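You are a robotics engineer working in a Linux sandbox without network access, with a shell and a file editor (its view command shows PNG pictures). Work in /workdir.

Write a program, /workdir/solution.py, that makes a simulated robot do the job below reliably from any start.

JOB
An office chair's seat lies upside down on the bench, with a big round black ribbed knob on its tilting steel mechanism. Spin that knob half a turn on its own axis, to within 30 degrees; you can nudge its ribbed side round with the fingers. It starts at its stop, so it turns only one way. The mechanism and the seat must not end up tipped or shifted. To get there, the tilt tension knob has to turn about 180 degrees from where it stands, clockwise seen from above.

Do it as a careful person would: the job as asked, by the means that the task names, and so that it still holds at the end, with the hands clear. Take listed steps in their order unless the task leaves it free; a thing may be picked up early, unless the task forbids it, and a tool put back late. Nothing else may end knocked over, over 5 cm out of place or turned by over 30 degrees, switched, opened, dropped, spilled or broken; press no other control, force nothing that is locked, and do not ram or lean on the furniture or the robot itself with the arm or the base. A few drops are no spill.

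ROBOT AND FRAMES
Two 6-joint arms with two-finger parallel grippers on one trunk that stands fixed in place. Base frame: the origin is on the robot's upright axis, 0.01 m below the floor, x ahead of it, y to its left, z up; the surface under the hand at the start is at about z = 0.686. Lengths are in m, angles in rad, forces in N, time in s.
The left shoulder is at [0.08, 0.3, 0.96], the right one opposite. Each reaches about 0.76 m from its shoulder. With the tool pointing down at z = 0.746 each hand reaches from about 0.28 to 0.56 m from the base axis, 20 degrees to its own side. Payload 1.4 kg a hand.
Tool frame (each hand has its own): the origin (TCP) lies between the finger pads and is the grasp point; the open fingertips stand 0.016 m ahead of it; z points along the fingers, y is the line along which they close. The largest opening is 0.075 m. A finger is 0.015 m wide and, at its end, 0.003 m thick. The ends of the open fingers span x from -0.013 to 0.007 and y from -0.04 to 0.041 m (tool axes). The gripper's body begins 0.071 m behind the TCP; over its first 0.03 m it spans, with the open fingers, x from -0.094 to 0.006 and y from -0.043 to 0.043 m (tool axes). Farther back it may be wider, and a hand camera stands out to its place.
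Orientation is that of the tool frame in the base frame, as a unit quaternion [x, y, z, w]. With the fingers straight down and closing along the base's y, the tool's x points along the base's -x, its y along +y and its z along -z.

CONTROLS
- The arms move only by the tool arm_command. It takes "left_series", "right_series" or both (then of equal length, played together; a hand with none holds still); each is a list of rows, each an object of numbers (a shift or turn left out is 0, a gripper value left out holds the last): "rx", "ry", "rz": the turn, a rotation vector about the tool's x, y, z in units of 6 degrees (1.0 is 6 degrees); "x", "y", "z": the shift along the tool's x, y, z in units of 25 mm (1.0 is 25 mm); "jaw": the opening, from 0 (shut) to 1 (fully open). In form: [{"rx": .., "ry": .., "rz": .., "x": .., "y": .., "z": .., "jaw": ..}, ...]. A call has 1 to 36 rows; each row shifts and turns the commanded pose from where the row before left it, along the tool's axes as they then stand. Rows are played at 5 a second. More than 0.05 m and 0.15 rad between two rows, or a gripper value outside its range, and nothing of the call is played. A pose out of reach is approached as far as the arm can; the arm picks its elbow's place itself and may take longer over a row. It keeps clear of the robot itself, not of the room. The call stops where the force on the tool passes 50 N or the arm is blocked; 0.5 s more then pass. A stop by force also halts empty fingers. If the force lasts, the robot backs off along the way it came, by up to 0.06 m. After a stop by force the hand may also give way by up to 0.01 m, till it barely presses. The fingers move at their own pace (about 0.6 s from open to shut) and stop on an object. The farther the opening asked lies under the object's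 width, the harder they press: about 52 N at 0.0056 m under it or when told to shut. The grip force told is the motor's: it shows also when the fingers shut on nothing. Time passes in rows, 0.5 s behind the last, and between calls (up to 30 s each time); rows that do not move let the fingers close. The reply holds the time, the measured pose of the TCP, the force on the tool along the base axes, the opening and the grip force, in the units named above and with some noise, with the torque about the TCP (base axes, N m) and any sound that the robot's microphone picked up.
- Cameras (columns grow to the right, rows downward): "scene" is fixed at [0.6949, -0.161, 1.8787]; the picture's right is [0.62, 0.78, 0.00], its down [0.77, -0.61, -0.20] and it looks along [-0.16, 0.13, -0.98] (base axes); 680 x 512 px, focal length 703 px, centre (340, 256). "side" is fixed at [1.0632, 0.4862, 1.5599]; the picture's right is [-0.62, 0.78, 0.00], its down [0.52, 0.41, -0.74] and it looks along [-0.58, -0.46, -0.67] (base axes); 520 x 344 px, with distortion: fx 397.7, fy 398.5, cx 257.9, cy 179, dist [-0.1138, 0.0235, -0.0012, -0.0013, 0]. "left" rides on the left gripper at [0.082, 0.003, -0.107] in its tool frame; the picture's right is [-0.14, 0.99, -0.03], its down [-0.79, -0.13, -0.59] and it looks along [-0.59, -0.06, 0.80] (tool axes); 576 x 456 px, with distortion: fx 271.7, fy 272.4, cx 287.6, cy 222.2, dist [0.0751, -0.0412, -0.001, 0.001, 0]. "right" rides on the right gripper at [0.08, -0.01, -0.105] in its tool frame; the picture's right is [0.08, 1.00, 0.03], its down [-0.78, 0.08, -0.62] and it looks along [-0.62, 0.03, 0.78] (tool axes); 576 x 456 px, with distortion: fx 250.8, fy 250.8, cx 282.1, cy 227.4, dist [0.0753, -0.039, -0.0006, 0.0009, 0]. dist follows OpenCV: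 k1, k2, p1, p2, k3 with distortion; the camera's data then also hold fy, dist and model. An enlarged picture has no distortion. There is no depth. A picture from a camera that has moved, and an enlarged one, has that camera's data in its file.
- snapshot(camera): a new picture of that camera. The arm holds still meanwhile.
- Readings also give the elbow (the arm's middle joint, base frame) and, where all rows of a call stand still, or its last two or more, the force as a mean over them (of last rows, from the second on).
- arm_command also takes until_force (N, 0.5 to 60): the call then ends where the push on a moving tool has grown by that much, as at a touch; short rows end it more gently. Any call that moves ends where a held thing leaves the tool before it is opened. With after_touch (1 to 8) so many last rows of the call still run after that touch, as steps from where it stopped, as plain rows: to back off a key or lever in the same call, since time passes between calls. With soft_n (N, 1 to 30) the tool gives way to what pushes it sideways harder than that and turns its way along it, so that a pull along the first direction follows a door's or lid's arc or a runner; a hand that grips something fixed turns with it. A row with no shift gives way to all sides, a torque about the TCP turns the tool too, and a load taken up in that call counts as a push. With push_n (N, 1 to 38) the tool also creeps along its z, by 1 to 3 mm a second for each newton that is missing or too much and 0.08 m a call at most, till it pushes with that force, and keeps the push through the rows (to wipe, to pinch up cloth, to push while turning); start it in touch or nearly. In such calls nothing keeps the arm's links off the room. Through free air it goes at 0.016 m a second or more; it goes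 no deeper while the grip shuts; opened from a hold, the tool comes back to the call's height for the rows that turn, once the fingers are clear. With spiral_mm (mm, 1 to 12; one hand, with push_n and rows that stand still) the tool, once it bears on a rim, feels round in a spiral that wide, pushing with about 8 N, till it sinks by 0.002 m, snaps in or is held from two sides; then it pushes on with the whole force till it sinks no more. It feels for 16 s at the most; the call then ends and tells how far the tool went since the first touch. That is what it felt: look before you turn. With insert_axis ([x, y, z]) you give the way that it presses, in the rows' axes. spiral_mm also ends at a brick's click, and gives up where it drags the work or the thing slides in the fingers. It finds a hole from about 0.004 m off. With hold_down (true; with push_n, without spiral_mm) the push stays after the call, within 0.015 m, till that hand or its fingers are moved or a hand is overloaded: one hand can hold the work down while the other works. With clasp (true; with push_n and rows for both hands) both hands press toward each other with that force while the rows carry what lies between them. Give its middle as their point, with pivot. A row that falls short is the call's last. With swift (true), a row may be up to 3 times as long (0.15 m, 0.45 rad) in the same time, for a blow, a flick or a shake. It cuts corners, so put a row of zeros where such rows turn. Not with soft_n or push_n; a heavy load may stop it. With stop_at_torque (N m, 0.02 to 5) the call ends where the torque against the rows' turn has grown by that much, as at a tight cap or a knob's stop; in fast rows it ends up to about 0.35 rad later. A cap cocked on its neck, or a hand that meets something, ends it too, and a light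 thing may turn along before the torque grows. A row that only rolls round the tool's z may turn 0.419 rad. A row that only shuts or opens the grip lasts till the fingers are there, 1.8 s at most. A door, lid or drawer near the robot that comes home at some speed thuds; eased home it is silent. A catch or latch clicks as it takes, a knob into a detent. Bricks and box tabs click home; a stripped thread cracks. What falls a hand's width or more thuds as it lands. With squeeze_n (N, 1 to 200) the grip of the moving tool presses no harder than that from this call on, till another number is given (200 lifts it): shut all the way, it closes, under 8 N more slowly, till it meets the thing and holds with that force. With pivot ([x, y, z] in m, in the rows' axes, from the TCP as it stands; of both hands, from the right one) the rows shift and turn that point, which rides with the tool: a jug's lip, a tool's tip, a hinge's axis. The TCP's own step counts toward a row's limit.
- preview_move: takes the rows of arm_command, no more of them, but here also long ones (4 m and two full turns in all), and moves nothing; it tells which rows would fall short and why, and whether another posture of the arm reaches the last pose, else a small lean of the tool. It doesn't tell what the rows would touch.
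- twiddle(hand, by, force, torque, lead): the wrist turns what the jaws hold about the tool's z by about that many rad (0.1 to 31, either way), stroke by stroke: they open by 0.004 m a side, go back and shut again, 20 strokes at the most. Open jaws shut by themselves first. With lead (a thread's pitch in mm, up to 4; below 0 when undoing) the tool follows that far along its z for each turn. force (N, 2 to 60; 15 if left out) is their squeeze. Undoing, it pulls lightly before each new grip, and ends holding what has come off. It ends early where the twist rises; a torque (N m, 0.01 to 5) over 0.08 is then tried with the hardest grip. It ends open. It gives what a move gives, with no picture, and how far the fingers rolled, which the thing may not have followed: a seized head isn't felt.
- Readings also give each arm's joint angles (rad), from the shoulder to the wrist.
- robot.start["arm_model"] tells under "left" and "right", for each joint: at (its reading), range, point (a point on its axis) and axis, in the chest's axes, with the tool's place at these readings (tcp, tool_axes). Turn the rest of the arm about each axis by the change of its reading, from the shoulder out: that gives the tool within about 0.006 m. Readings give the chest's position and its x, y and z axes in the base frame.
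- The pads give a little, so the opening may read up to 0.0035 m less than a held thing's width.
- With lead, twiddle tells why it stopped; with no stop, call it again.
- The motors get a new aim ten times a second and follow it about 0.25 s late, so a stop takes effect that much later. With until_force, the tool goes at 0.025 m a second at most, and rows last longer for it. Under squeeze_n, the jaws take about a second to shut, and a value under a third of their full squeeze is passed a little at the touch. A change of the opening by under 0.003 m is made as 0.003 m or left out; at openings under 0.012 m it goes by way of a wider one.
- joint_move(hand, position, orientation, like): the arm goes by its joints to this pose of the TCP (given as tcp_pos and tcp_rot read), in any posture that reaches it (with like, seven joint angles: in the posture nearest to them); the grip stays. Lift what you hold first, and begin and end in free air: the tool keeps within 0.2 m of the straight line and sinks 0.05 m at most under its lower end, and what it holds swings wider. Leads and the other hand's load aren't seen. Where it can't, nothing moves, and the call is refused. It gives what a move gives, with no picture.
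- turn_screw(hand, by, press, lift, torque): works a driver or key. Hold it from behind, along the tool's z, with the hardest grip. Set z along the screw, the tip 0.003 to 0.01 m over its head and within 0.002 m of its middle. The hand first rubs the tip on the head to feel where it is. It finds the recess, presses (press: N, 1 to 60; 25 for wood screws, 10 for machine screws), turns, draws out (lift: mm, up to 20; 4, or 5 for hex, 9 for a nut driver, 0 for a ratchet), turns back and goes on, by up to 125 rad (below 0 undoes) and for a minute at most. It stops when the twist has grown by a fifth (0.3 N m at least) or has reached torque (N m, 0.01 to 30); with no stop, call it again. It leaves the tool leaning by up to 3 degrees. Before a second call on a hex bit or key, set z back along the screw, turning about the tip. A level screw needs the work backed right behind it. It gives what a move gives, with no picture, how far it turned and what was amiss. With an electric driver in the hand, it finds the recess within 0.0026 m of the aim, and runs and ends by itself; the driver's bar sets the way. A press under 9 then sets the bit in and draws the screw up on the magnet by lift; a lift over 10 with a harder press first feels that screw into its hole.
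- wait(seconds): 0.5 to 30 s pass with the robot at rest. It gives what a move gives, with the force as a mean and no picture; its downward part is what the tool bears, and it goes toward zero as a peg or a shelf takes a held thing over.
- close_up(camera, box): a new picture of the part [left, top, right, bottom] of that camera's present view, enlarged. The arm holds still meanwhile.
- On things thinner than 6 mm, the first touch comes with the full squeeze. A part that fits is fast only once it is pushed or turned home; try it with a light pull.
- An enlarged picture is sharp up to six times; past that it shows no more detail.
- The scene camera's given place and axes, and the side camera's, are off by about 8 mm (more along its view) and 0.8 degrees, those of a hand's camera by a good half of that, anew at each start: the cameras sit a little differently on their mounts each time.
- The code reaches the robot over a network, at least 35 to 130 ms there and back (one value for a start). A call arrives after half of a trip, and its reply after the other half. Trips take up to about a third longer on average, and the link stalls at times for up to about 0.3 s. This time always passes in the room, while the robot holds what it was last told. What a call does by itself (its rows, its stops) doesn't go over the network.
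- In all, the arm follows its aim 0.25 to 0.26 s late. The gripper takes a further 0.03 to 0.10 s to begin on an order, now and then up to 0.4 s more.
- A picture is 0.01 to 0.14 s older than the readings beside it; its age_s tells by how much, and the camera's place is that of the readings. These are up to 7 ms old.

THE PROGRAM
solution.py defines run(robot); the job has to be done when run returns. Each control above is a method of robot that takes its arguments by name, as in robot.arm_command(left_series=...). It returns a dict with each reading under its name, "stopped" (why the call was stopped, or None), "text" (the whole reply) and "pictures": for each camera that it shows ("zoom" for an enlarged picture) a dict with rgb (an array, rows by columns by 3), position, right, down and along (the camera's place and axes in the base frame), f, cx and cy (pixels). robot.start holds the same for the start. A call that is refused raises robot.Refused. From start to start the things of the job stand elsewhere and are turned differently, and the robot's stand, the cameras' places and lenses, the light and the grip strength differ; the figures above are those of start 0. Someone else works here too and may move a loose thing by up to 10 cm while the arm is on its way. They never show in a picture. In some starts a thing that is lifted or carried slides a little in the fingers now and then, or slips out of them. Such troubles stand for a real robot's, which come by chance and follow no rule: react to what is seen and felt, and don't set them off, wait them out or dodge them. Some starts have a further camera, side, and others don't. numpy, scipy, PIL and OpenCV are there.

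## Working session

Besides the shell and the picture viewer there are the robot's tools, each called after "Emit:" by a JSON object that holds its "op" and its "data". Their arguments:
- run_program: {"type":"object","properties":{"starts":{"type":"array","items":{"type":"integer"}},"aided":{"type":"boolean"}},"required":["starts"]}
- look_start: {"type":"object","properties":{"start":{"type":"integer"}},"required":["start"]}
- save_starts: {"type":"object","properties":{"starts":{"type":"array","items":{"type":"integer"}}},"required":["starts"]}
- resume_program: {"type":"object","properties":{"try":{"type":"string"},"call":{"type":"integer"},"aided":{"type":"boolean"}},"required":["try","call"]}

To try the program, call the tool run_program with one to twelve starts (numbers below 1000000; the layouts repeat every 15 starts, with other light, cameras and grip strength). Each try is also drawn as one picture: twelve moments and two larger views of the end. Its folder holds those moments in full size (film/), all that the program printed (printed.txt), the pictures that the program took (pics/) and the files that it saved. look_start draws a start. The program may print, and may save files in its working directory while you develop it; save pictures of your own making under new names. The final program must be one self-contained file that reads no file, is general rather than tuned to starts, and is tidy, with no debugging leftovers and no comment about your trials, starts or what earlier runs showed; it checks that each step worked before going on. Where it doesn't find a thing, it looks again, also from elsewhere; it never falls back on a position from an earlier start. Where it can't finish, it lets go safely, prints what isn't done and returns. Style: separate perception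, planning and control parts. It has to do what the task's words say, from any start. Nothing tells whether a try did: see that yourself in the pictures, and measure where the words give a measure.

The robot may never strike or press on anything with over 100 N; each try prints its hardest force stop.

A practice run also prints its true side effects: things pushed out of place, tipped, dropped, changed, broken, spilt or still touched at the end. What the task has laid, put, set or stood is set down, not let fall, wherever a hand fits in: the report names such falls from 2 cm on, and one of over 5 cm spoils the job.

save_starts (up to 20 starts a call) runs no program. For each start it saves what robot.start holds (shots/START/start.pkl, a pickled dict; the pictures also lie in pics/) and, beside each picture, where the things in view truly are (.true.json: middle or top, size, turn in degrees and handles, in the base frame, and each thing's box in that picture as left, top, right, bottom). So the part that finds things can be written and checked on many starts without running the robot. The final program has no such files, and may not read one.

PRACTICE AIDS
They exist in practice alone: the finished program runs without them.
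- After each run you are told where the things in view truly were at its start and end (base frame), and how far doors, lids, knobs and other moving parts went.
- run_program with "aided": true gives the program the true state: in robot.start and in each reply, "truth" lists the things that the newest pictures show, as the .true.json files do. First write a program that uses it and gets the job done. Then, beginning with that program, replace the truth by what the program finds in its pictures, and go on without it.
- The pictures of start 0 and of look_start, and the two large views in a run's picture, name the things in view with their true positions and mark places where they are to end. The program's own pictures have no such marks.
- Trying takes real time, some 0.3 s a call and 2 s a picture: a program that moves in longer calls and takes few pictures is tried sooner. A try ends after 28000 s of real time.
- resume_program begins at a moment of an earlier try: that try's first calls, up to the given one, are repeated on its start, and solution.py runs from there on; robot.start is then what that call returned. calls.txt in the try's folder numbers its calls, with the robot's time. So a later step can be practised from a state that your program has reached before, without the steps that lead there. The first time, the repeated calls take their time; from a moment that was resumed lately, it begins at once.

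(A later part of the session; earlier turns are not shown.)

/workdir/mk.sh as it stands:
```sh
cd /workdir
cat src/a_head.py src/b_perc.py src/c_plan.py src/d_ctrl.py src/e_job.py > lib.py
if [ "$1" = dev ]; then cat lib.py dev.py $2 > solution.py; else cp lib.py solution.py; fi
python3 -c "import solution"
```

Emit:
{"op": "run_program", "data": {"starts": [505,521,539,541,556,571,586,602,618,634,650,666]}}

```text
start 505: the program ran to its end; ended at 157 s after 73 calls; force stops 0; side effects: none; picture: runs/021_start505/film.png
truly, at the start (base frame, m): tilt tension knob middle [0.625, -0.007, 0.921], turned to 0.0 degrees (shut 0.0, open 720.0); chair seat middle [0.57, 0.022, 0.797], turned 63.0 degrees; left-hand loop armrest middle [0.534, -0.533, 0.812], turned -111.0 degrees; seat height lever middle [0.646, 0.233, 0.88], turned to -0.0 degrees (shut 0.0, open 9.0); machine screw middle [0.509, -0.5, 0.756], turned -144.0 degrees; machine screw middle [0.501, -0.526, 0.756], turned 104.0 degrees; machine screw middle [0.548, -0.069, 0.836], turned -127.0 degrees; machine screw middle [0.482, -0.565, 0.756], turned 74.0 degrees; gas lift middle [0.541, 0.036, 0.975], turned 47.0 degrees; right-hand loop armrest middle [0.497, -0.571, 0.797], turned -113.0 degrees; machine screw middle [0.529, -0.56, 0.756], turned -6.0 degrees; chair tilt mechanism middle [0.564, 0.024, 0.852], turned 63.0 degrees; tilt housing middle [0.583, 0.014, 0.864], turned to -0.0 degrees (shut 0.0, open 10.0); long cross-head screwdriver middle [0.735, 0.068, 0.845], turned 139.0 degrees; gas lift outer tube middle [0.541, 0.036, 1.169], slid to -0.0 (shut 0.0, open 0.107); machine screw middle [0.698, 0.018, 0.842], turned 63.0 degrees
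truly, at the end (base frame, m): tilt tension knob middle [0.624, -0.008, 0.92], turned to 181.9 degrees (shut 0.0, open 720.0); chair seat middle [0.57, 0.022, 0.797], turned 63.0 degrees; seat height lever middle [0.646, 0.231, 0.88], turned to -0.0 degrees (shut 0.0, open 9.0); gas lift middle [0.541, 0.035, 0.975], turned 47.0 degrees; chair tilt mechanism middle [0.564, 0.023, 0.852], turned 63.0 degrees; tilt housing middle [0.583, 0.014, 0.864], turned to -0.0 degrees (shut 0.0, open 10.0); long cross-head screwdriver middle [0.735, 0.068, 0.845], turned 139.0 degrees; machine screw middle [0.548, -0.069, 0.836], turned -127.0 degrees; gas lift outer tube middle [0.541, 0.035, 1.169], slid to -0.0 (shut 0.0, open 0.107); machine screw middle [0.698, 0.018, 0.842], turned 63.0 degrees; left-hand loop armrest middle [0.534, -0.533, 0.812], turned -111.0 degrees; machine screw middle [0.509, -0.5, 0.756], turned -144.0 degrees
truly, parts that move: tilt tension knob turns from 0 (shut) to 720 (open) degrees: 0 at the start, 0 to 181.9 on the way, 181.9 at the end; seat height lever turns from 0 (shut) to 9 (open) degrees: -0 at the start, -0 to -0 on the way, -0 at the end; tilt housing turns from 0 (shut) to 10 (open) degrees: -0 at the start, -0 to -0 on the way, -0 at the end; gas lift outer tube slides from 0 (shut) to 107 (open) mm: -0 at the start, -0 to -0 on the way, -0 at the end
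The knob is turned by 181 degrees clockwise. The mechanism stayed in place.

start 521: the program ran to its end; ended at 156 s after 72 calls; force stops 0; side effects: none; picture: runs/021_start521/film.png
truly, at the start (base frame, m): tilt tension knob middle [0.538, -0.06, 0.791], turned to 0.0 degrees (shut 0.0, open 720.0); chair seat middle [0.494, -0.029, 0.685], turned 55.0 degrees; gas lift outer tube middle [0.472, -0.014, 1.005], slid to -0.0 (shut 0.0, open 0.092); gas lift middle [0.472, -0.014, 0.838], turned 39.0 degrees; machine screw middle [0.465, -0.103, 0.718], turned -135.0 degrees; tilt housing middle [0.505, -0.037, 0.742], turned to -0.0 degrees (shut 0.0, open 10.0); chair tilt mechanism middle [0.49, -0.026, 0.732], turned 55.0 degrees; seat height lever middle [0.584, 0.142, 0.756], turned to -0.0 degrees (shut 0.0, open 9.0); machine screw middle [0.603, -0.047, 0.723], turned 55.0 degrees
truly, at the end (base frame, m): tilt tension knob middle [0.537, -0.06, 0.791], turned to 180.7 degrees (shut 0.0, open 720.0); chair seat middle [0.494, -0.029, 0.685], turned 55.0 degrees; gas lift outer tube middle [0.471, -0.014, 1.005], slid to -0.0 (shut 0.0, open 0.092); gas lift middle [0.471, -0.014, 0.838], turned 39.0 degrees; tilt housing middle [0.504, -0.037, 0.742], turned to -0.0 degrees (shut 0.0, open 10.0); chair tilt mechanism middle [0.489, -0.027, 0.732], turned 55.0 degrees; machine screw middle [0.465, -0.103, 0.718], turned -135.0 degrees; seat height lever middle [0.584, 0.141, 0.756], turned to -0.0 degrees (shut 0.0, open 9.0)
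truly, parts that move: tilt tension knob turns from 0 (shut) to 720 (open) degrees: 0 at the start, 0 to 180.7 on the way, 180.7 at the end; gas lift outer tube slides from 0 (shut) to 92 (open) mm: -0 at the start, -0 to -0 on the way, -0 at the end; tilt housing turns from 0 (shut) to 10 (open) degrees: -0 at the start, -0 to -0 on the way, -0 at the end; seat height lever turns from 0 (shut) to 9 (open) degrees: -0 at the start, -0 to -0 on the way, -0 at the end
The knob is turned by 178 degrees clockwise. The mechanism stayed in place.

start 539: the program ran to its end; ended at 150 s after 73 calls; force stops 0; side effects: none; picture: runs/021_start539/film.png
truly, at the start (base frame, m): tilt tension knob middle [0.618, -0.076, 0.913], turned to 0.0 degrees (shut 0.0, open 720.0); chair seat middle [0.566, -0.042, 0.79], turned 58.0 degrees; machine screw middle [0.536, -0.129, 0.829], turned -132.0 degrees; left-hand loop armrest middle [0.479, -0.587, 0.805], turned -116.0 degrees; machine screw middle [0.457, -0.552, 0.75], turned -150.0 degrees; seat height lever middle [0.66, 0.159, 0.872], turned to -0.0 degrees (shut 0.0, open 9.0); tilt housing middle [0.578, -0.051, 0.857], turned to -0.0 degrees (shut 0.0, open 10.0); chair tilt mechanism middle [0.56, -0.04, 0.845], turned 58.0 degrees; machine screw middle [0.448, -0.577, 0.75], turned 98.0 degrees; gas lift middle [0.539, -0.026, 0.967], turned 42.0 degrees; machine screw middle [0.426, -0.614, 0.75], turned 68.0 degrees; machine screw middle [0.472, -0.613, 0.75], turned -12.0 degrees; right-hand loop armrest middle [0.44, -0.622, 0.791], turned -119.0 degrees; machine screw middle [0.692, -0.058, 0.835], turned 58.0 degrees; long cross-head screwdriver middle [0.733, -0.012, 0.838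], turned 134.0 degrees; mobile phone middle [0.778, -0.365, 0.749], turned 144.0 degrees
truly, at the end (base frame, m): tilt tension knob middle [0.619, -0.076, 0.912], turned to 184.2 degrees (shut 0.0, open 720.0); chair seat middle [0.566, -0.042, 0.79], turned 58.0 degrees; seat height lever middle [0.66, 0.159, 0.872], turned to -0.0 degrees (shut 0.0, open 9.0); gas lift outer tube middle [0.54, -0.026, 1.16], slid to -0.0 (shut 0.0, open 0.106); gas lift middle [0.54, -0.026, 0.967], turned 42.0 degrees; chair tilt mechanism middle [0.562, -0.04, 0.845], turned 58.0 degrees; machine screw middle [0.536, -0.129, 0.829], turned -132.0 degrees; tilt housing middle [0.58, -0.051, 0.857], turned to -0.0 degrees (shut 0.0, open 10.0); long cross-head screwdriver middle [0.734, -0.013, 0.837], turned 134.0 degrees; left-hand loop armrest middle [0.479, -0.587, 0.805], turned -116.0 degrees
truly, parts that move: tilt tension knob turns from 0 (shut) to 720 (open) degrees: 0 at the start, 0 to 184.2 on the way, 184.2 at the end; seat height lever turns from 0 (shut) to 9 (open) degrees: -0 at the start, -0 to -0 on the way, -0 at the end; tilt housing turns from 0 (shut) to 10 (open) degrees: -0 at the start, -0 to -0 on the way, -0 at the end; gas lift outer tube slides from 0 (shut) to 106 (open) mm: -0 at the start, -0 to -0 on the way, -0 at the end
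The knob is turned by 181 degrees clockwise. The mechanism stayed in place.

start 541: the program ran to its end; ended at 180 s after 94 calls; force stops 0; side effects: the hand isn't clear of tension knob; picture: runs/021_start541/film.png
truly, at the start (base frame, m): tilt tension knob middle [0.614, -0.027, 0.794], turned to 0.0 degrees (shut 0.0, open 720.0); chair seat middle [0.567, 0.001, 0.686], turned 60.0 degrees; gas lift outer tube middle [0.542, 0.015, 1.011], slid to -0.0 (shut 0.0, open 0.093); gas lift middle [0.542, 0.015, 0.841], turned 44.0 degrees; machine screw middle [0.543, -0.077, 0.72], turned -130.0 degrees; tilt housing middle [0.578, -0.006, 0.744], turned to -0.0 degrees (shut 0.0, open 10.0); chair tilt mechanism middle [0.562, 0.003, 0.734], turned 60.0 degrees
truly, at the end (base frame, m): tilt tension knob middle [0.616, -0.026, 0.793], turned to 179.7 degrees (shut 0.0, open 720.0); chair seat middle [0.567, 0.001, 0.686], turned 60.0 degrees; tilt housing middle [0.58, -0.006, 0.744], turned to -0.0 degrees (shut 0.0, open 10.0); chair tilt mechanism middle [0.564, 0.004, 0.734], turned 60.0 degrees; machine screw middle [0.678, -0.008, 0.725], turned 60.0 degrees; machine screw middle [0.543, -0.077, 0.72], turned -130.0 degrees; gas lift middle [0.544, 0.015, 0.841], turned 44.0 degrees; long cross-head screwdriver middle [0.713, 0.033, 0.727], turned 136.0 degrees; seat height lever middle [0.645, 0.182, 0.758], turned to -0.0 degrees (shut 0.0, open 9.0); gas lift outer tube middle [0.544, 0.015, 1.011], slid to -0.0 (shut 0.0, open 0.093); short cross-head screwdriver middle [0.94, -0.109, 0.658], turned -140.0 degrees; mobile phone middle [0.818, -0.282, 0.65], turned 174.0 degrees; machine screw middle [0.978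, 0.057, 0.653], turned 165.0 degrees; screw tray middle [1.001, 0.065, 0.655], turned 69.0 degrees; left-hand loop armrest middle [0.509, -0.481, 0.699], turned -114.0 degrees; machine screw middle [1.007, 0.093, 0.653], turned 130.0 degrees
truly, parts that move: tilt tension knob turns from 0 (shut) to 720 (open) degrees: 0 at the start, 0 to 179.7 on the way, 179.7 at the end; gas lift outer tube slides from 0 (shut) to 93 (open) mm: -0 at the start, -0 to -0 on the way, -0 at the end; tilt housing turns from 0 (shut) to 10 (open) degrees: -0 at the start, -0 to -0 on the way, -0 at the end; seat height lever turns from 0 (shut) to 9 (open) degrees: -0 at the start, -0 to -0 on the way, -0 at the end
Attempt 1 ended: the right hand isn't at rest: the right hand didn't get where it was sent.
Not finished: the knob is turned by 180 of 180 degrees.

start 556: the program ran to its end; ended at 196 s after 94 calls; force stops 0; side effects: none; picture: runs/021_start556/film.png
truly, at the start (base frame, m): tilt tension knob middle [0.614, -0.026, 0.794], turned to 0.0 degrees (shut 0.0, open 720.0); chair seat middle [0.567, 0.001, 0.686], turned 60.0 degrees; gas lift outer tube middle [0.542, 0.015, 1.011], slid to -0.0 (shut 0.0, open 0.093); gas lift middle [0.542, 0.015, 0.841], turned 44.0 degrees; machine screw middle [0.543, -0.077, 0.72], turned -130.0 degrees; tilt housing middle [0.578, -0.006, 0.744], turned to -0.0 degrees (shut 0.0, open 10.0)
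truly, at the end (base frame, m): tilt tension knob middle [0.615, -0.027, 0.793], turned to 179.3 degrees (shut 0.0, open 720.0); chair seat middle [0.567, 0.001, 0.686], turned 60.0 degrees; gas lift outer tube middle [0.544, 0.015, 1.011], slid to -0.0 (shut 0.0, open 0.093); gas lift middle [0.544, 0.015, 0.841], turned 44.0 degrees; tilt housing middle [0.579, -0.006, 0.744], turned to -0.0 degrees (shut 0.0, open 10.0)
truly, parts that move: tilt tension knob turns from 0 (shut) to 720 (open) degrees: 0 at the start, 0 to 179.3 on the way, 179.3 at the end; gas lift outer tube slides from 0 (shut) to 93 (open) mm: -0 at the start, -0 to -0 on the way, -0 at the end; tilt housing turns from 0 (shut) to 10 (open) degrees: -0 at the start, -0 to -0 on the way, -0 at the end; seat height lever turns from 0 (shut) to 9 (open) degrees: -0 at the start, -0 to -0 on the way, -0 at the end
The knob is turned by 177 degrees clockwise. The mechanism stayed in place.

start 571: the program ran to its end; ended at 181 s after 89 calls; force stops 0; side effects: none; picture: runs/021_start571/film.png
truly, at the start (base frame, m): tilt tension knob middle [0.614, -0.026, 0.794], turned to 0.0 degrees (shut 0.0, open 720.0); chair seat middle [0.567, 0.001, 0.686], turned 60.0 degrees; gas lift outer tube middle [0.542, 0.015, 1.011], slid to -0.0 (shut 0.0, open 0.093); gas lift middle [0.542, 0.015, 0.841], turned 44.0 degrees; machine screw middle [0.543, -0.077, 0.72], turned -130.0 degrees; tilt housing middle [0.578, -0.006, 0.744], turned to -0.0 degrees (shut 0.0, open 10.0); chair tilt mechanism middle [0.562, 0.003, 0.734], turned 60.0 degrees
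truly, at the end (base frame, m): tilt tension knob middle [0.616, -0.026, 0.793], turned to 180.0 degrees (shut 0.0, open 720.0); chair seat middle [0.567, 0.001, 0.686], turned 60.0 degrees; gas lift outer tube middle [0.545, 0.015, 1.011], slid to -0.0 (shut 0.0, open 0.093); gas lift middle [0.545, 0.015, 0.841], turned 44.0 degrees; tilt housing middle [0.58, -0.005, 0.744], turned to -0.0 degrees (shut 0.0, open 10.0); chair tilt mechanism middle [0.564, 0.004, 0.734], turned 60.0 degrees
truly, parts that move: tilt tension knob turns from 0 (shut) to 720 (open) degrees: 0 at the start, 0 to 180 on the way, 180 at the end; gas lift outer tube slides from 0 (shut) to 93 (open) mm: -0 at the start, -0 to -0 on the way, -0 at the end; tilt housing turns from 0 (shut) to 10 (open) degrees: -0 at the start, -0 to -0 on the way, -0 at the end; seat height lever turns from 0 (shut) to 9 (open) degrees: -0 at the start, -0 to -0 on the way, -0 at the end
The knob is turned by 178 degrees clockwise. The mechanism stayed in place.

start 586: the program ran to its end; ended at 198 s after 99 calls; force stops 0; side effects: none; picture: runs/021_start586/film.png
truly, at the start (base frame, m): tilt tension knob middle [0.614, -0.026, 0.794], turned to 0.0 degrees (shut 0.0, open 720.0); chair seat middle [0.567, 0.001, 0.686], turned 60.0 degrees; gas lift outer tube middle [0.542, 0.015, 1.011], slid to -0.0 (shut 0.0, open 0.093); gas lift middle [0.542, 0.015, 0.841], turned 44.0 degrees; machine screw middle [0.543, -0.077, 0.72], turned -130.0 degrees; tilt housing middle [0.578, -0.006, 0.744], turned to -0.0 degrees (shut 0.0, open 10.0); chair tilt mechanism middle [0.562, 0.003, 0.734], turned 60.0 degrees; seat height lever middle [0.643, 0.182, 0.758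], turned to -0.0 degrees (shut 0.0, open 9.0)
truly, at the end (base frame, m): tilt tension knob middle [0.616, -0.026, 0.793], turned to 179.1 degrees (shut 0.0, open 720.0); chair seat middle [0.567, 0.001, 0.686], turned 60.0 degrees; gas lift outer tube middle [0.545, 0.015, 1.011], slid to -0.0 (shut 0.0, open 0.093); gas lift middle [0.545, 0.015, 0.841], turned 44.0 degrees; tilt housing middle [0.58, -0.005, 0.744], turned to -0.0 degrees (shut 0.0, open 10.0); chair tilt mechanism middle [0.564, 0.004, 0.734], turned 60.0 degrees; seat height lever middle [0.645, 0.182, 0.758], turned to -0.0 degrees (shut 0.0, open 9.0); machine screw middle [0.543, -0.076, 0.72], turned -130.0 degrees
truly, parts that move: tilt tension knob turns from 0 (shut) to 720 (open) degrees: 0 at the start, 0 to 179.1 on the way, 179.1 at the end; gas lift outer tube slides from 0 (shut) to 93 (open) mm: -0 at the start, -0 to -0 on the way, -0 at the end; tilt housing turns from 0 (shut) to 10 (open) degrees: -0 at the start, -0 to -0 on the way, -0 at the end; seat height lever turns from 0 (shut) to 9 (open) degrees: -0 at the start, -0 to -0 on the way, -0 at the end
The knob is turned by 176 degrees clockwise. The mechanism stayed in place.

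start 602: the program ran to its end; ended at 163 s after 73 calls; force stops 0; side effects: none; picture: runs/021_start602/film.png
truly, at the start (base frame, m): tilt tension knob middle [0.67, 0.019, 0.887], turned to 0.0 degrees (shut 0.0, open 720.0); chair seat middle [0.62, 0.052, 0.768], turned 57.0 degrees; left-hand loop armrest middle [0.53, -0.474, 0.783], turned -117.0 degrees; machine screw middle [0.51, -0.44, 0.729], turned -150.0 degrees; machine screw middle [0.5, -0.464, 0.729], turned 98.0 degrees; machine screw middle [0.478, -0.5, 0.729], turned 68.0 degrees; right-hand loop armrest middle [0.492, -0.507, 0.768], turned -119.0 degrees; machine screw middle [0.523, -0.499, 0.729], turned -12.0 degrees; gas lift middle [0.594, 0.068, 0.939], turned 41.0 degrees; seat height lever middle [0.714, 0.246, 0.847], turned to -0.0 degrees (shut 0.0, open 9.0); machine screw middle [0.59, -0.033, 0.806], turned -141.0 degrees; chair tilt mechanism middle [0.615, 0.055, 0.821], turned 57.0 degrees; tilt housing middle [0.632, 0.044, 0.832], turned to -0.0 degrees (shut 0.0, open 10.0); gas lift outer tube middle [0.594, 0.068, 1.125], slid to -0.0 (shut 0.0, open 0.103); long cross-head screwdriver middle [0.782, 0.079, 0.813], turned 133.0 degrees; machine screw middle [0.742, 0.035, 0.811], turned 57.0 degrees
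truly, at the end (base frame, m): tilt tension knob middle [0.669, 0.018, 0.886], turned to 181.7 degrees (shut 0.0, open 720.0); chair seat middle [0.62, 0.052, 0.768], turned 57.0 degrees; gas lift middle [0.594, 0.068, 0.939], turned 41.0 degrees; seat height lever middle [0.714, 0.244, 0.847], turned to -0.0 degrees (shut 0.0, open 9.0); chair tilt mechanism middle [0.614, 0.054, 0.821], turned 57.0 degrees; tilt housing middle [0.631, 0.043, 0.832], turned to -0.0 degrees (shut 0.0, open 10.0); gas lift outer tube middle [0.594, 0.068, 1.125], slid to -0.0 (shut 0.0, open 0.103); machine screw middle [0.59, -0.033, 0.806], turned -141.0 degrees; long cross-head screwdriver middle [0.782, 0.079, 0.813], turned 133.0 degrees; left-hand loop armrest middle [0.53, -0.474, 0.783], turned -117.0 degrees; right-hand loop armrest middle [0.492, -0.507, 0.768], turned -119.0 degrees; machine screw middle [0.51, -0.44, 0.729], turned -150.0 degrees; machine screw middle [0.5, -0.464, 0.729], turned 98.0 degrees; machine screw middle [0.742, 0.035, 0.811], turned 57.0 degrees; machine screw middle [0.478, -0.5, 0.729], turned 68.0 degrees
truly, parts that move: tilt tension knob turns from 0 (shut) to 720 (open) degrees: 0 at the start, 0 to 181.7 on the way, 181.7 at the end; seat height lever turns from 0 (shut) to 9 (open) degrees: -0 at the start, -0 to -0 on the way, -0 at the end; tilt housing turns from 0 (shut) to 10 (open) degrees: -0 at the start, -0 to -0 on the way, -0 at the end; gas lift outer tube slides from 0 (shut) to 103 (open) mm: -0 at the start, -0 to -0 on the way, -0 at the end
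The knob is turned by 182 degrees clockwise. The mechanism stayed in place.

start 618: the program ran to its end; ended at 148 s after 75 calls; force stops 0; side effects: none; picture: runs/021_start618/film.png
truly, at the start (base frame, m): tilt tension knob middle [0.616, -0.107, 0.924], turned to 0.0 degrees (shut 0.0, open 720.0); chair seat middle [0.565, -0.071, 0.8], turned 55.0 degrees; machine screw middle [0.531, -0.158, 0.839], turned -135.0 degrees; tilt housing middle [0.577, -0.08, 0.867], turned to -0.0 degrees (shut 0.0, open 10.0); chair tilt mechanism middle [0.559, -0.068, 0.855], turned 55.0 degrees; left-hand loop armrest middle [0.453, -0.618, 0.815], turned -119.0 degrees; gas lift middle [0.538, -0.053, 0.978], turned 39.0 degrees; machine screw middle [0.433, -0.582, 0.759], turned -152.0 degrees; seat height lever middle [0.669, 0.128, 0.883], turned to -0.0 degrees (shut 0.0, open 9.0); machine screw middle [0.422, -0.607, 0.759], turned 96.0 degrees; machine screw middle [0.398, -0.643, 0.759], turned 66.0 degrees; machine screw middle [0.691, -0.092, 0.845], turned 55.0 degrees; machine screw middle [0.445, -0.644, 0.759], turned -14.0 degrees; right-hand loop armrest middle [0.412, -0.652, 0.8], turned -121.0 degrees; mobile phone middle [0.758, -0.421, 0.758], turned 144.0 degrees; gas lift outer tube middle [0.538, -0.053, 1.174], slid to -0.0 (shut 0.0, open 0.107)
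truly, at the end (base frame, m): tilt tension knob middle [0.616, -0.107, 0.923], turned to 176.4 degrees (shut 0.0, open 720.0); chair seat middle [0.564, -0.071, 0.8], turned 55.0 degrees; seat height lever middle [0.669, 0.128, 0.883], turned to -0.0 degrees (shut 0.0, open 9.0); gas lift outer tube middle [0.538, -0.054, 1.174], slid to -0.0 (shut 0.0, open 0.107); gas lift middle [0.538, -0.054, 0.978], turned 39.0 degrees; machine screw middle [0.531, -0.158, 0.839], turned -135.0 degrees; chair tilt mechanism middle [0.56, -0.068, 0.855], turned 55.0 degrees; tilt housing middle [0.577, -0.08, 0.867], turned to -0.0 degrees (shut 0.0, open 10.0); long cross-head screwdriver middle [0.735, -0.048, 0.848], turned 131.0 degrees; left-hand loop armrest middle [0.453, -0.618, 0.815], turned -119.0 degrees
truly, parts that move: tilt tension knob turns from 0 (shut) to 720 (open) degrees: 0 at the start, 0 to 176.4 on the way, 176.4 at the end; tilt housing turns from 0 (shut) to 10 (open) degrees: -0 at the start, -0 to -0 on the way, -0 at the end; seat height lever turns from 0 (shut) to 9 (open) degrees: -0 at the start, -0 to -0 on the way, -0 at the end; gas lift outer tube slides from 0 (shut) to 107 (open) mm: -0 at the start, -0 to -0 on the way, -0 at the end
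The knob is turned by 173 degrees clockwise. The mechanism stayed in place.

start 634: the program ran to its end; ended at 165 s after 76 calls; force stops 0; side effects: none; picture: runs/021_start634/film.png
truly, at the start (base frame, m): tilt tension knob middle [0.651, -0.036, 0.898], turned to 0.0 degrees (shut 0.0, open 720.0); chair seat middle [0.6, -0.001, 0.778], turned 57.0 degrees; left-hand loop armrest middle [0.503, -0.534, 0.793], turned -118.0 degrees; machine screw middle [0.482, -0.5, 0.738], turned -151.0 degrees; machine screw middle [0.472, -0.524, 0.738], turned 97.0 degrees; machine screw middle [0.569, -0.087, 0.816], turned -142.0 degrees; machine screw middle [0.45, -0.56, 0.738], turned 67.0 degrees; right-hand loop armrest middle [0.463, -0.568, 0.778], turned -120.0 degrees; machine screw middle [0.495, -0.56, 0.738], turned -13.0 degrees; seat height lever middle [0.698, 0.194, 0.858], turned to -0.0 degrees (shut 0.0, open 9.0); gas lift middle [0.574, 0.015, 0.951], turned 41.0 degrees; tilt housing middle [0.612, -0.01, 0.843], turned to -0.0 degrees (shut 0.0, open 10.0); chair tilt mechanism middle [0.595, 0.001, 0.831], turned 57.0 degrees; long cross-head screwdriver middle [0.765, 0.024, 0.824], turned 132.0 degrees; gas lift outer tube middle [0.574, 0.015, 1.14], slid to -0.0 (shut 0.0, open 0.104); machine screw middle [0.724, -0.02, 0.822], turned 57.0 degrees
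truly, at the end (base frame, m): tilt tension knob middle [0.65, -0.036, 0.898], turned to 179.2 degrees (shut 0.0, open 720.0); chair seat middle [0.6, -0.001, 0.778], turned 57.0 degrees; seat height lever middle [0.698, 0.193, 0.858], turned to -0.0 degrees (shut 0.0, open 9.0); gas lift middle [0.574, 0.015, 0.951], turned 40.0 degrees; chair tilt mechanism middle [0.595, 0.001, 0.831], turned 56.0 degrees; tilt housing middle [0.612, -0.011, 0.843], turned to -0.0 degrees (shut 0.0, open 10.0); long cross-head screwdriver middle [0.765, 0.024, 0.824], turned 132.0 degrees; gas lift outer tube middle [0.574, 0.015, 1.14], slid to -0.0 (shut 0.0, open 0.104); left-hand loop armrest middle [0.503, -0.534, 0.793], turned -118.0 degrees; machine screw middle [0.569, -0.087, 0.816], turned -142.0 degrees; machine screw middle [0.482, -0.5, 0.738], turned -151.0 degrees
truly, parts that move: tilt tension knob turns from 0 (shut) to 720 (open) degrees: 0 at the start, 0 to 179.2 on the way, 179.2 at the end; seat height lever turns from 0 (shut) to 9 (open) degrees: -0 at the start, -0 to -0 on the way, -0 at the end; tilt housing turns from 0 (shut) to 10 (open) degrees: -0 at the start, -0 to -0 on the way, -0 at the end; gas lift outer tube slides from 0 (shut) to 104 (open) mm: -0 at the start, -0 to -0 on the way, -0 at the end
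The knob is turned by 178 degrees clockwise. The mechanism stayed in place.

start 650: the program ran to its end; ended at 160 s after 73 calls; force stops 0; side effects: none; picture: runs/021_start650/film.png
truly, at the start (base frame, m): tilt tension knob middle [0.562, 0.078, 0.786], turned to 0.0 degrees (shut 0.0, open 720.0); chair seat middle [0.513, 0.1, 0.679], turned 67.0 degrees; gas lift outer tube middle [0.487, 0.11, 1.0], slid to -0.0 (shut 0.0, open 0.092); gas lift middle [0.487, 0.11, 0.833], turned 51.0 degrees; tilt housing middle [0.525, 0.094, 0.737], turned to -0.0 degrees (shut 0.0, open 10.0); chair tilt mechanism middle [0.508, 0.102, 0.727], turned 67.0 degrees; machine screw middle [0.499, 0.021, 0.713], turned -123.0 degrees; seat height lever middle [0.566, 0.286, 0.751], turned to -0.0 degrees (shut 0.0, open 9.0); long cross-head screwdriver middle [0.652, 0.149, 0.72], turned 143.0 degrees; machine screw middle [0.623, 0.104, 0.718], turned 67.0 degrees
truly, at the end (base frame, m): tilt tension knob middle [0.561, 0.078, 0.785], turned to 181.3 degrees (shut 0.0, open 720.0); chair seat middle [0.513, 0.1, 0.679], turned 67.0 degrees; gas lift outer tube middle [0.487, 0.11, 1.0], slid to -0.0 (shut 0.0, open 0.092); gas lift middle [0.487, 0.11, 0.833], turned 51.0 degrees; tilt housing middle [0.524, 0.094, 0.737], turned to -0.0 degrees (shut 0.0, open 10.0); chair tilt mechanism middle [0.507, 0.101, 0.727], turned 67.0 degrees; machine screw middle [0.499, 0.021, 0.713], turned -123.0 degrees; seat height lever middle [0.567, 0.285, 0.751], turned to -0.0 degrees (shut 0.0, open 9.0); long cross-head screwdriver middle [0.652, 0.149, 0.72], turned 143.0 degrees; machine screw middle [0.623, 0.104, 0.718], turned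 67.0 degrees
truly, parts that move: tilt tension knob turns from 0 (shut) to 720 (open) degrees: 0 at the start, 0 to 181.3 on the way, 181.3 at the end; gas lift outer tube slides from 0 (shut) to 92 (open) mm: -0 at the start, -0 to -0 on the way, -0 at the end; tilt housing turns from 0 (shut) to 10 (open) degrees: -0 at the start, -0 to -0 on the way, -0 at the end; seat height lever turns from 0 (shut) to 9 (open) degrees: -0 at the start, -0 to -0 on the way, -0 at the end
The knob is turned by 181 degrees clockwise. The mechanism stayed in place.

start 666: the program ran to its end; ended at 194 s after 102 calls; force stops 0; side effects: none; picture: runs/021_start666/film.png
truly, at the start (base frame, m): tilt tension knob middle [0.581, 0.108, 0.79], turned to 0.0 degrees (shut 0.0, open 720.0); chair seat middle [0.531, 0.13, 0.682], turned 66.0 degrees; gas lift outer tube middle [0.506, 0.141, 1.005], slid to -0.0 (shut 0.0, open 0.093); left-hand loop armrest middle [0.521, -0.352, 0.695], turned -108.0 degrees; right-hand loop armrest middle [0.491, -0.387, 0.682], turned -111.0 degrees; machine screw middle [0.498, -0.325, 0.646], turned -142.0 degrees; machine screw middle [0.493, -0.347, 0.646], turned 106.0 degrees; machine screw middle [0.478, -0.382, 0.646], turned 76.0 degrees; small trim screw middle [0.478, -0.41, 0.644], turned 5.0 degrees; small trim screw middle [0.537, -0.324, 0.644], turned -85.0 degrees; machine screw middle [0.522, -0.378, 0.646], turned 133.0 degrees; gas lift middle [0.506, 0.141, 0.837], turned 50.0 degrees; small trim screw middle [0.505, -0.423, 0.644], turned 75.0 degrees; tilt housing middle [0.543, 0.124, 0.74], turned to -0.0 degrees (shut 0.0, open 10.0); blue rag middle [0.246, -0.564, 0.645], its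 own corners [[0.255, -0.67, 0.645], [0.349, -0.558, 0.645], [0.239, -0.462, 0.646], [0.145, -0.574, 0.645]], 100% lying open; chair tilt mechanism middle [0.527, 0.132, 0.73], turned 66.0 degrees
truly, at the end (base frame, m): tilt tension knob middle [0.58, 0.107, 0.789], turned to 166.4 degrees (shut 0.0, open 720.0); chair seat middle [0.532, 0.131, 0.682], turned 66.0 degrees; gas lift outer tube middle [0.506, 0.141, 1.005], slid to -0.0 (shut 0.0, open 0.093); gas lift middle [0.506, 0.141, 0.837], turned 49.0 degrees; tilt housing middle [0.543, 0.124, 0.74], turned to -0.0 degrees (shut 0.0, open 10.0); chair tilt mechanism middle [0.526, 0.132, 0.73], turned 65.0 degrees; machine screw middle [0.516, 0.051, 0.716], turned -125.0 degrees; seat height lever middle [0.59, 0.315, 0.754], turned to -0.0 degrees (shut 0.0, open 9.0)
truly, parts that move: tilt tension knob turns from 0 (shut) to 720 (open) degrees: 0 at the start, 0 to 166.4 on the way, 166.4 at the end; gas lift outer tube slides from 0 (shut) to 93 (open) mm: -0 at the start, -0 to -0 on the way, -0 at the end; tilt housing turns from 0 (shut) to 10 (open) degrees: -0 at the start, -0 to -0 on the way, -0 at the end; seat height lever turns from 0 (shut) to 9 (open) degrees: -0 at the start, -0 to -0 on the way, -0 at the end
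The knob is turned by 176 degrees clockwise. The mechanism stayed in place.
```

View /workdir/runs/021_start541/film.png

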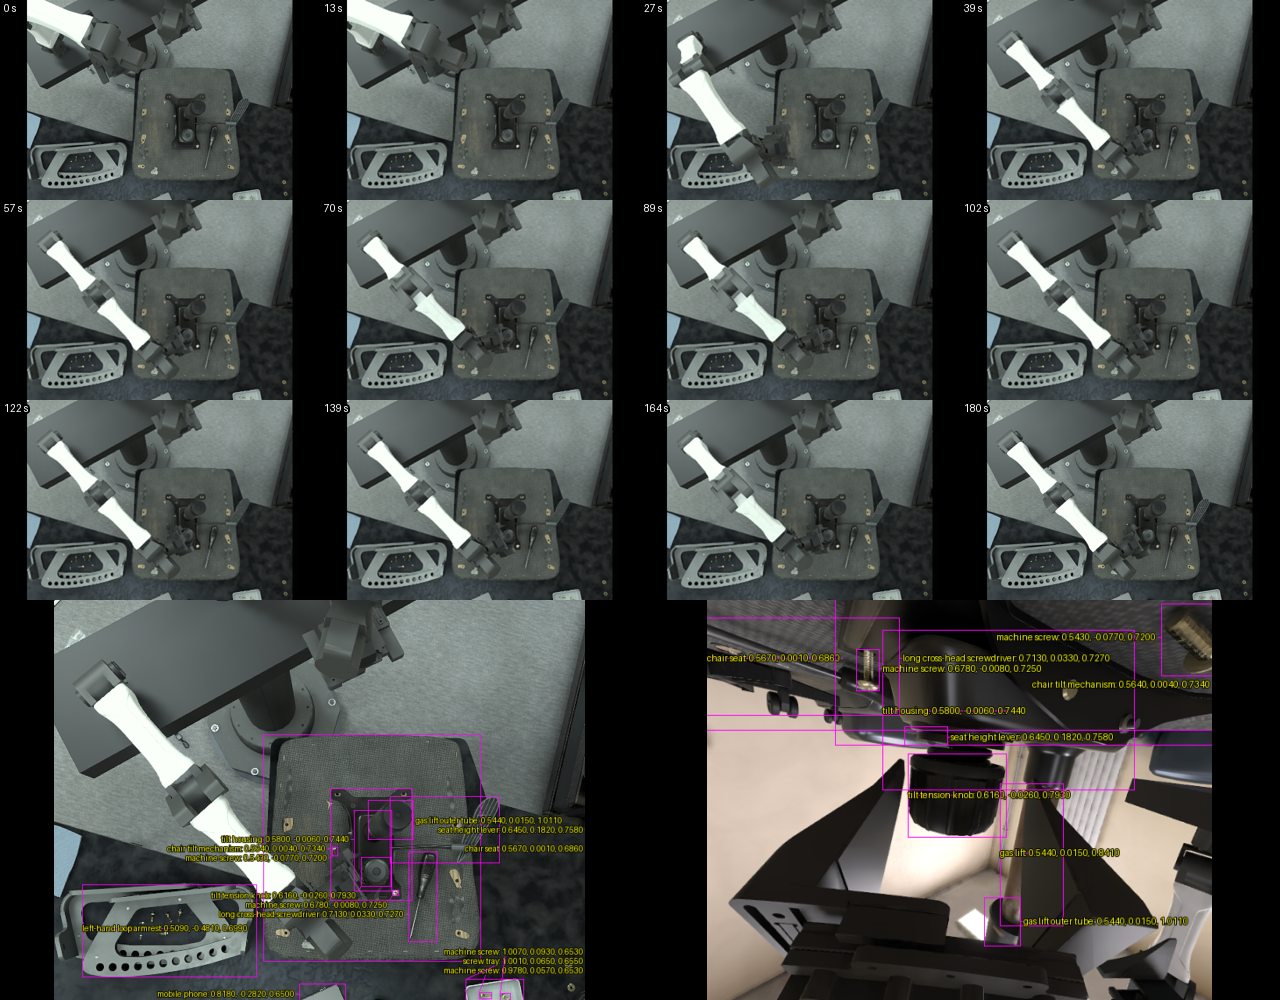

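```bash
cd /workdir && tail -20 runs/021_start541/calls.txt; ls runs/021_start541/pics | tail; sh mk.sh dev
```

```text
75 150.3 s close_up
76 152.3 s arm_command
77 155.2 s arm_command
78 156.2 s arm_command
79 159.4 s arm_command
80 159.4 s close_up
81 161.4 s arm_command
82 164.3 s arm_command
83 165.3 s arm_command
84 168.5 s arm_command
85 168.5 s close_up
86 170.5 s arm_command
87 172.3 s arm_command
88 173.3 s arm_command
89 175.2 s arm_command
90 175.2 s close_up
91 176.1 s arm_command
92 177.9 s arm_command
93 178.7 s arm_command
94 180.0 s arm_command
090_zoom.json
090_zoom.png
096_zoom.json
096_zoom.png
102_zoom.json
102_zoom.png
108_zoom.json
108_zoom.png
114_zoom.json
114_zoom.png
```

Emit:
{"op": "run_program", "data": {"starts": [541,666], "aided": true}}

```text
start 541: the program ran to its end; ended at 172 s after 92 calls; force stops 0; side effects: the hand isn't clear of tension knob; picture: runs/022_start541/film.png
truly, at the start (base frame, m): tilt tension knob middle [0.614, -0.027, 0.794], turned to 0.0 degrees (shut 0.0, open 720.0); chair seat middle [0.567, 0.001, 0.686], turned 60.0 degrees; gas lift outer tube middle [0.542, 0.015, 1.011], slid to -0.0 (shut 0.0, open 0.093); gas lift middle [0.542, 0.015, 0.841], turned 44.0 degrees; machine screw middle [0.543, -0.077, 0.72], turned -130.0 degrees; tilt housing middle [0.578, -0.006, 0.744], turned to -0.0 degrees (shut 0.0, open 10.0); chair tilt mechanism middle [0.562, 0.003, 0.734], turned 60.0 degrees
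truly, at the end (base frame, m): tilt tension knob middle [0.616, -0.026, 0.793], turned to 178.6 degrees (shut 0.0, open 720.0); chair seat middle [0.567, 0.001, 0.686], turned 60.0 degrees; tilt housing middle [0.581, -0.005, 0.744], turned to -0.0 degrees (shut 0.0, open 10.0); chair tilt mechanism middle [0.565, 0.004, 0.734], turned 60.0 degrees; machine screw middle [0.678, -0.008, 0.725], turned 60.0 degrees; gas lift middle [0.545, 0.015, 0.841], turned 44.0 degrees; machine screw middle [0.543, -0.077, 0.72], turned -130.0 degrees; long cross-head screwdriver middle [0.713, 0.033, 0.727], turned 136.0 degrees; seat height lever middle [0.646, 0.182, 0.758], turned to -0.0 degrees (shut 0.0, open 9.0); gas lift outer tube middle [0.545, 0.015, 1.011], slid to -0.0 (shut 0.0, open 0.093); short cross-head screwdriver middle [0.94, -0.109, 0.658], turned -140.0 degrees; mobile phone middle [0.818, -0.282, 0.65], turned 174.0 degrees; machine screw middle [0.978, 0.057, 0.653], turned 165.0 degrees; screw tray middle [1.001, 0.065, 0.655], turned 69.0 degrees; machine screw middle [1.007, 0.093, 0.653], turned 130.0 degrees
truly, parts that move: tilt tension knob turns from 0 (shut) to 720 (open) degrees: 0 at the start, 0 to 178.6 on the way, 178.6 at the end; gas lift outer tube slides from 0 (shut) to 93 (open) mm: -0 at the start, -0 to -0 on the way, -0 at the end; tilt housing turns from 0 (shut) to 10 (open) degrees: -0 at the start, -0 to -0 on the way, -0 at the end; seat height lever turns from 0 (shut) to 9 (open) degrees: -0 at the start, -0 to -0 on the way, -0 at the end
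Attempt 1 ended: the right hand isn't at rest: the right hand didn't get where it was sent.
Not finished: the knob is turned by 178 of 180 degrees.

start 666: the program ran to its end; ended at 197 s after 108 calls; force stops 0; side effects: none; picture: runs/022_start666/film.png
truly, at the start (base frame, m): tilt tension knob middle [0.581, 0.108, 0.79], turned to 0.0 degrees (shut 0.0, open 720.0); chair seat middle [0.531, 0.13, 0.682], turned 66.0 degrees; gas lift outer tube middle [0.506, 0.141, 1.005], slid to -0.0 (shut 0.0, open 0.093); left-hand loop armrest middle [0.521, -0.352, 0.695], turned -108.0 degrees; right-hand loop armrest middle [0.491, -0.387, 0.682], turned -111.0 degrees; machine screw middle [0.498, -0.325, 0.646], turned -142.0 degrees; machine screw middle [0.493, -0.347, 0.646], turned 106.0 degrees; machine screw middle [0.478, -0.382, 0.646], turned 76.0 degrees; small trim screw middle [0.478, -0.41, 0.644], turned 5.0 degrees; small trim screw middle [0.537, -0.324, 0.644], turned -85.0 degrees; machine screw middle [0.522, -0.378, 0.646], turned 133.0 degrees; gas lift middle [0.506, 0.141, 0.837], turned 50.0 degrees; small trim screw middle [0.505, -0.423, 0.644], turned 75.0 degrees; tilt housing middle [0.543, 0.124, 0.74], turned to -0.0 degrees (shut 0.0, open 10.0); blue rag middle [0.246, -0.564, 0.645], its own corners [[0.255, -0.67, 0.645], [0.349, -0.558, 0.645], [0.239, -0.462, 0.646], [0.145, -0.574, 0.645]], 100% lying open; chair tilt mechanism middle [0.527, 0.132, 0.73], turned 66.0 degrees
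truly, at the end (base frame, m): tilt tension knob middle [0.58, 0.107, 0.789], turned to 177.8 degrees (shut 0.0, open 720.0); chair seat middle [0.532, 0.13, 0.682], turned 66.0 degrees; gas lift outer tube middle [0.506, 0.141, 1.005], slid to -0.0 (shut 0.0, open 0.093); gas lift middle [0.506, 0.141, 0.837], turned 49.0 degrees; tilt housing middle [0.543, 0.124, 0.74], turned to -0.0 degrees (shut 0.0, open 10.0); chair tilt mechanism middle [0.526, 0.132, 0.73], turned 65.0 degrees; machine screw middle [0.516, 0.051, 0.716], turned -125.0 degrees; seat height lever middle [0.59, 0.315, 0.754], turned to -0.0 degrees (shut 0.0, open 9.0)
truly, parts that move: tilt tension knob turns from 0 (shut) to 720 (open) degrees: 0 at the start, 0 to 177.8 on the way, 177.8 at the end; gas lift outer tube slides from 0 (shut) to 93 (open) mm: -0 at the start, -0 to -0 on the way, -0 at the end; tilt housing turns from 0 (shut) to 10 (open) degrees: -0 at the start, -0 to -0 on the way, -0 at the end; seat height lever turns from 0 (shut) to 9 (open) degrees: -0 at the start, -0 to -0 on the way, -0 at the end
The knob is turned by 176 degrees clockwise. The mechanism stayed in place.
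```

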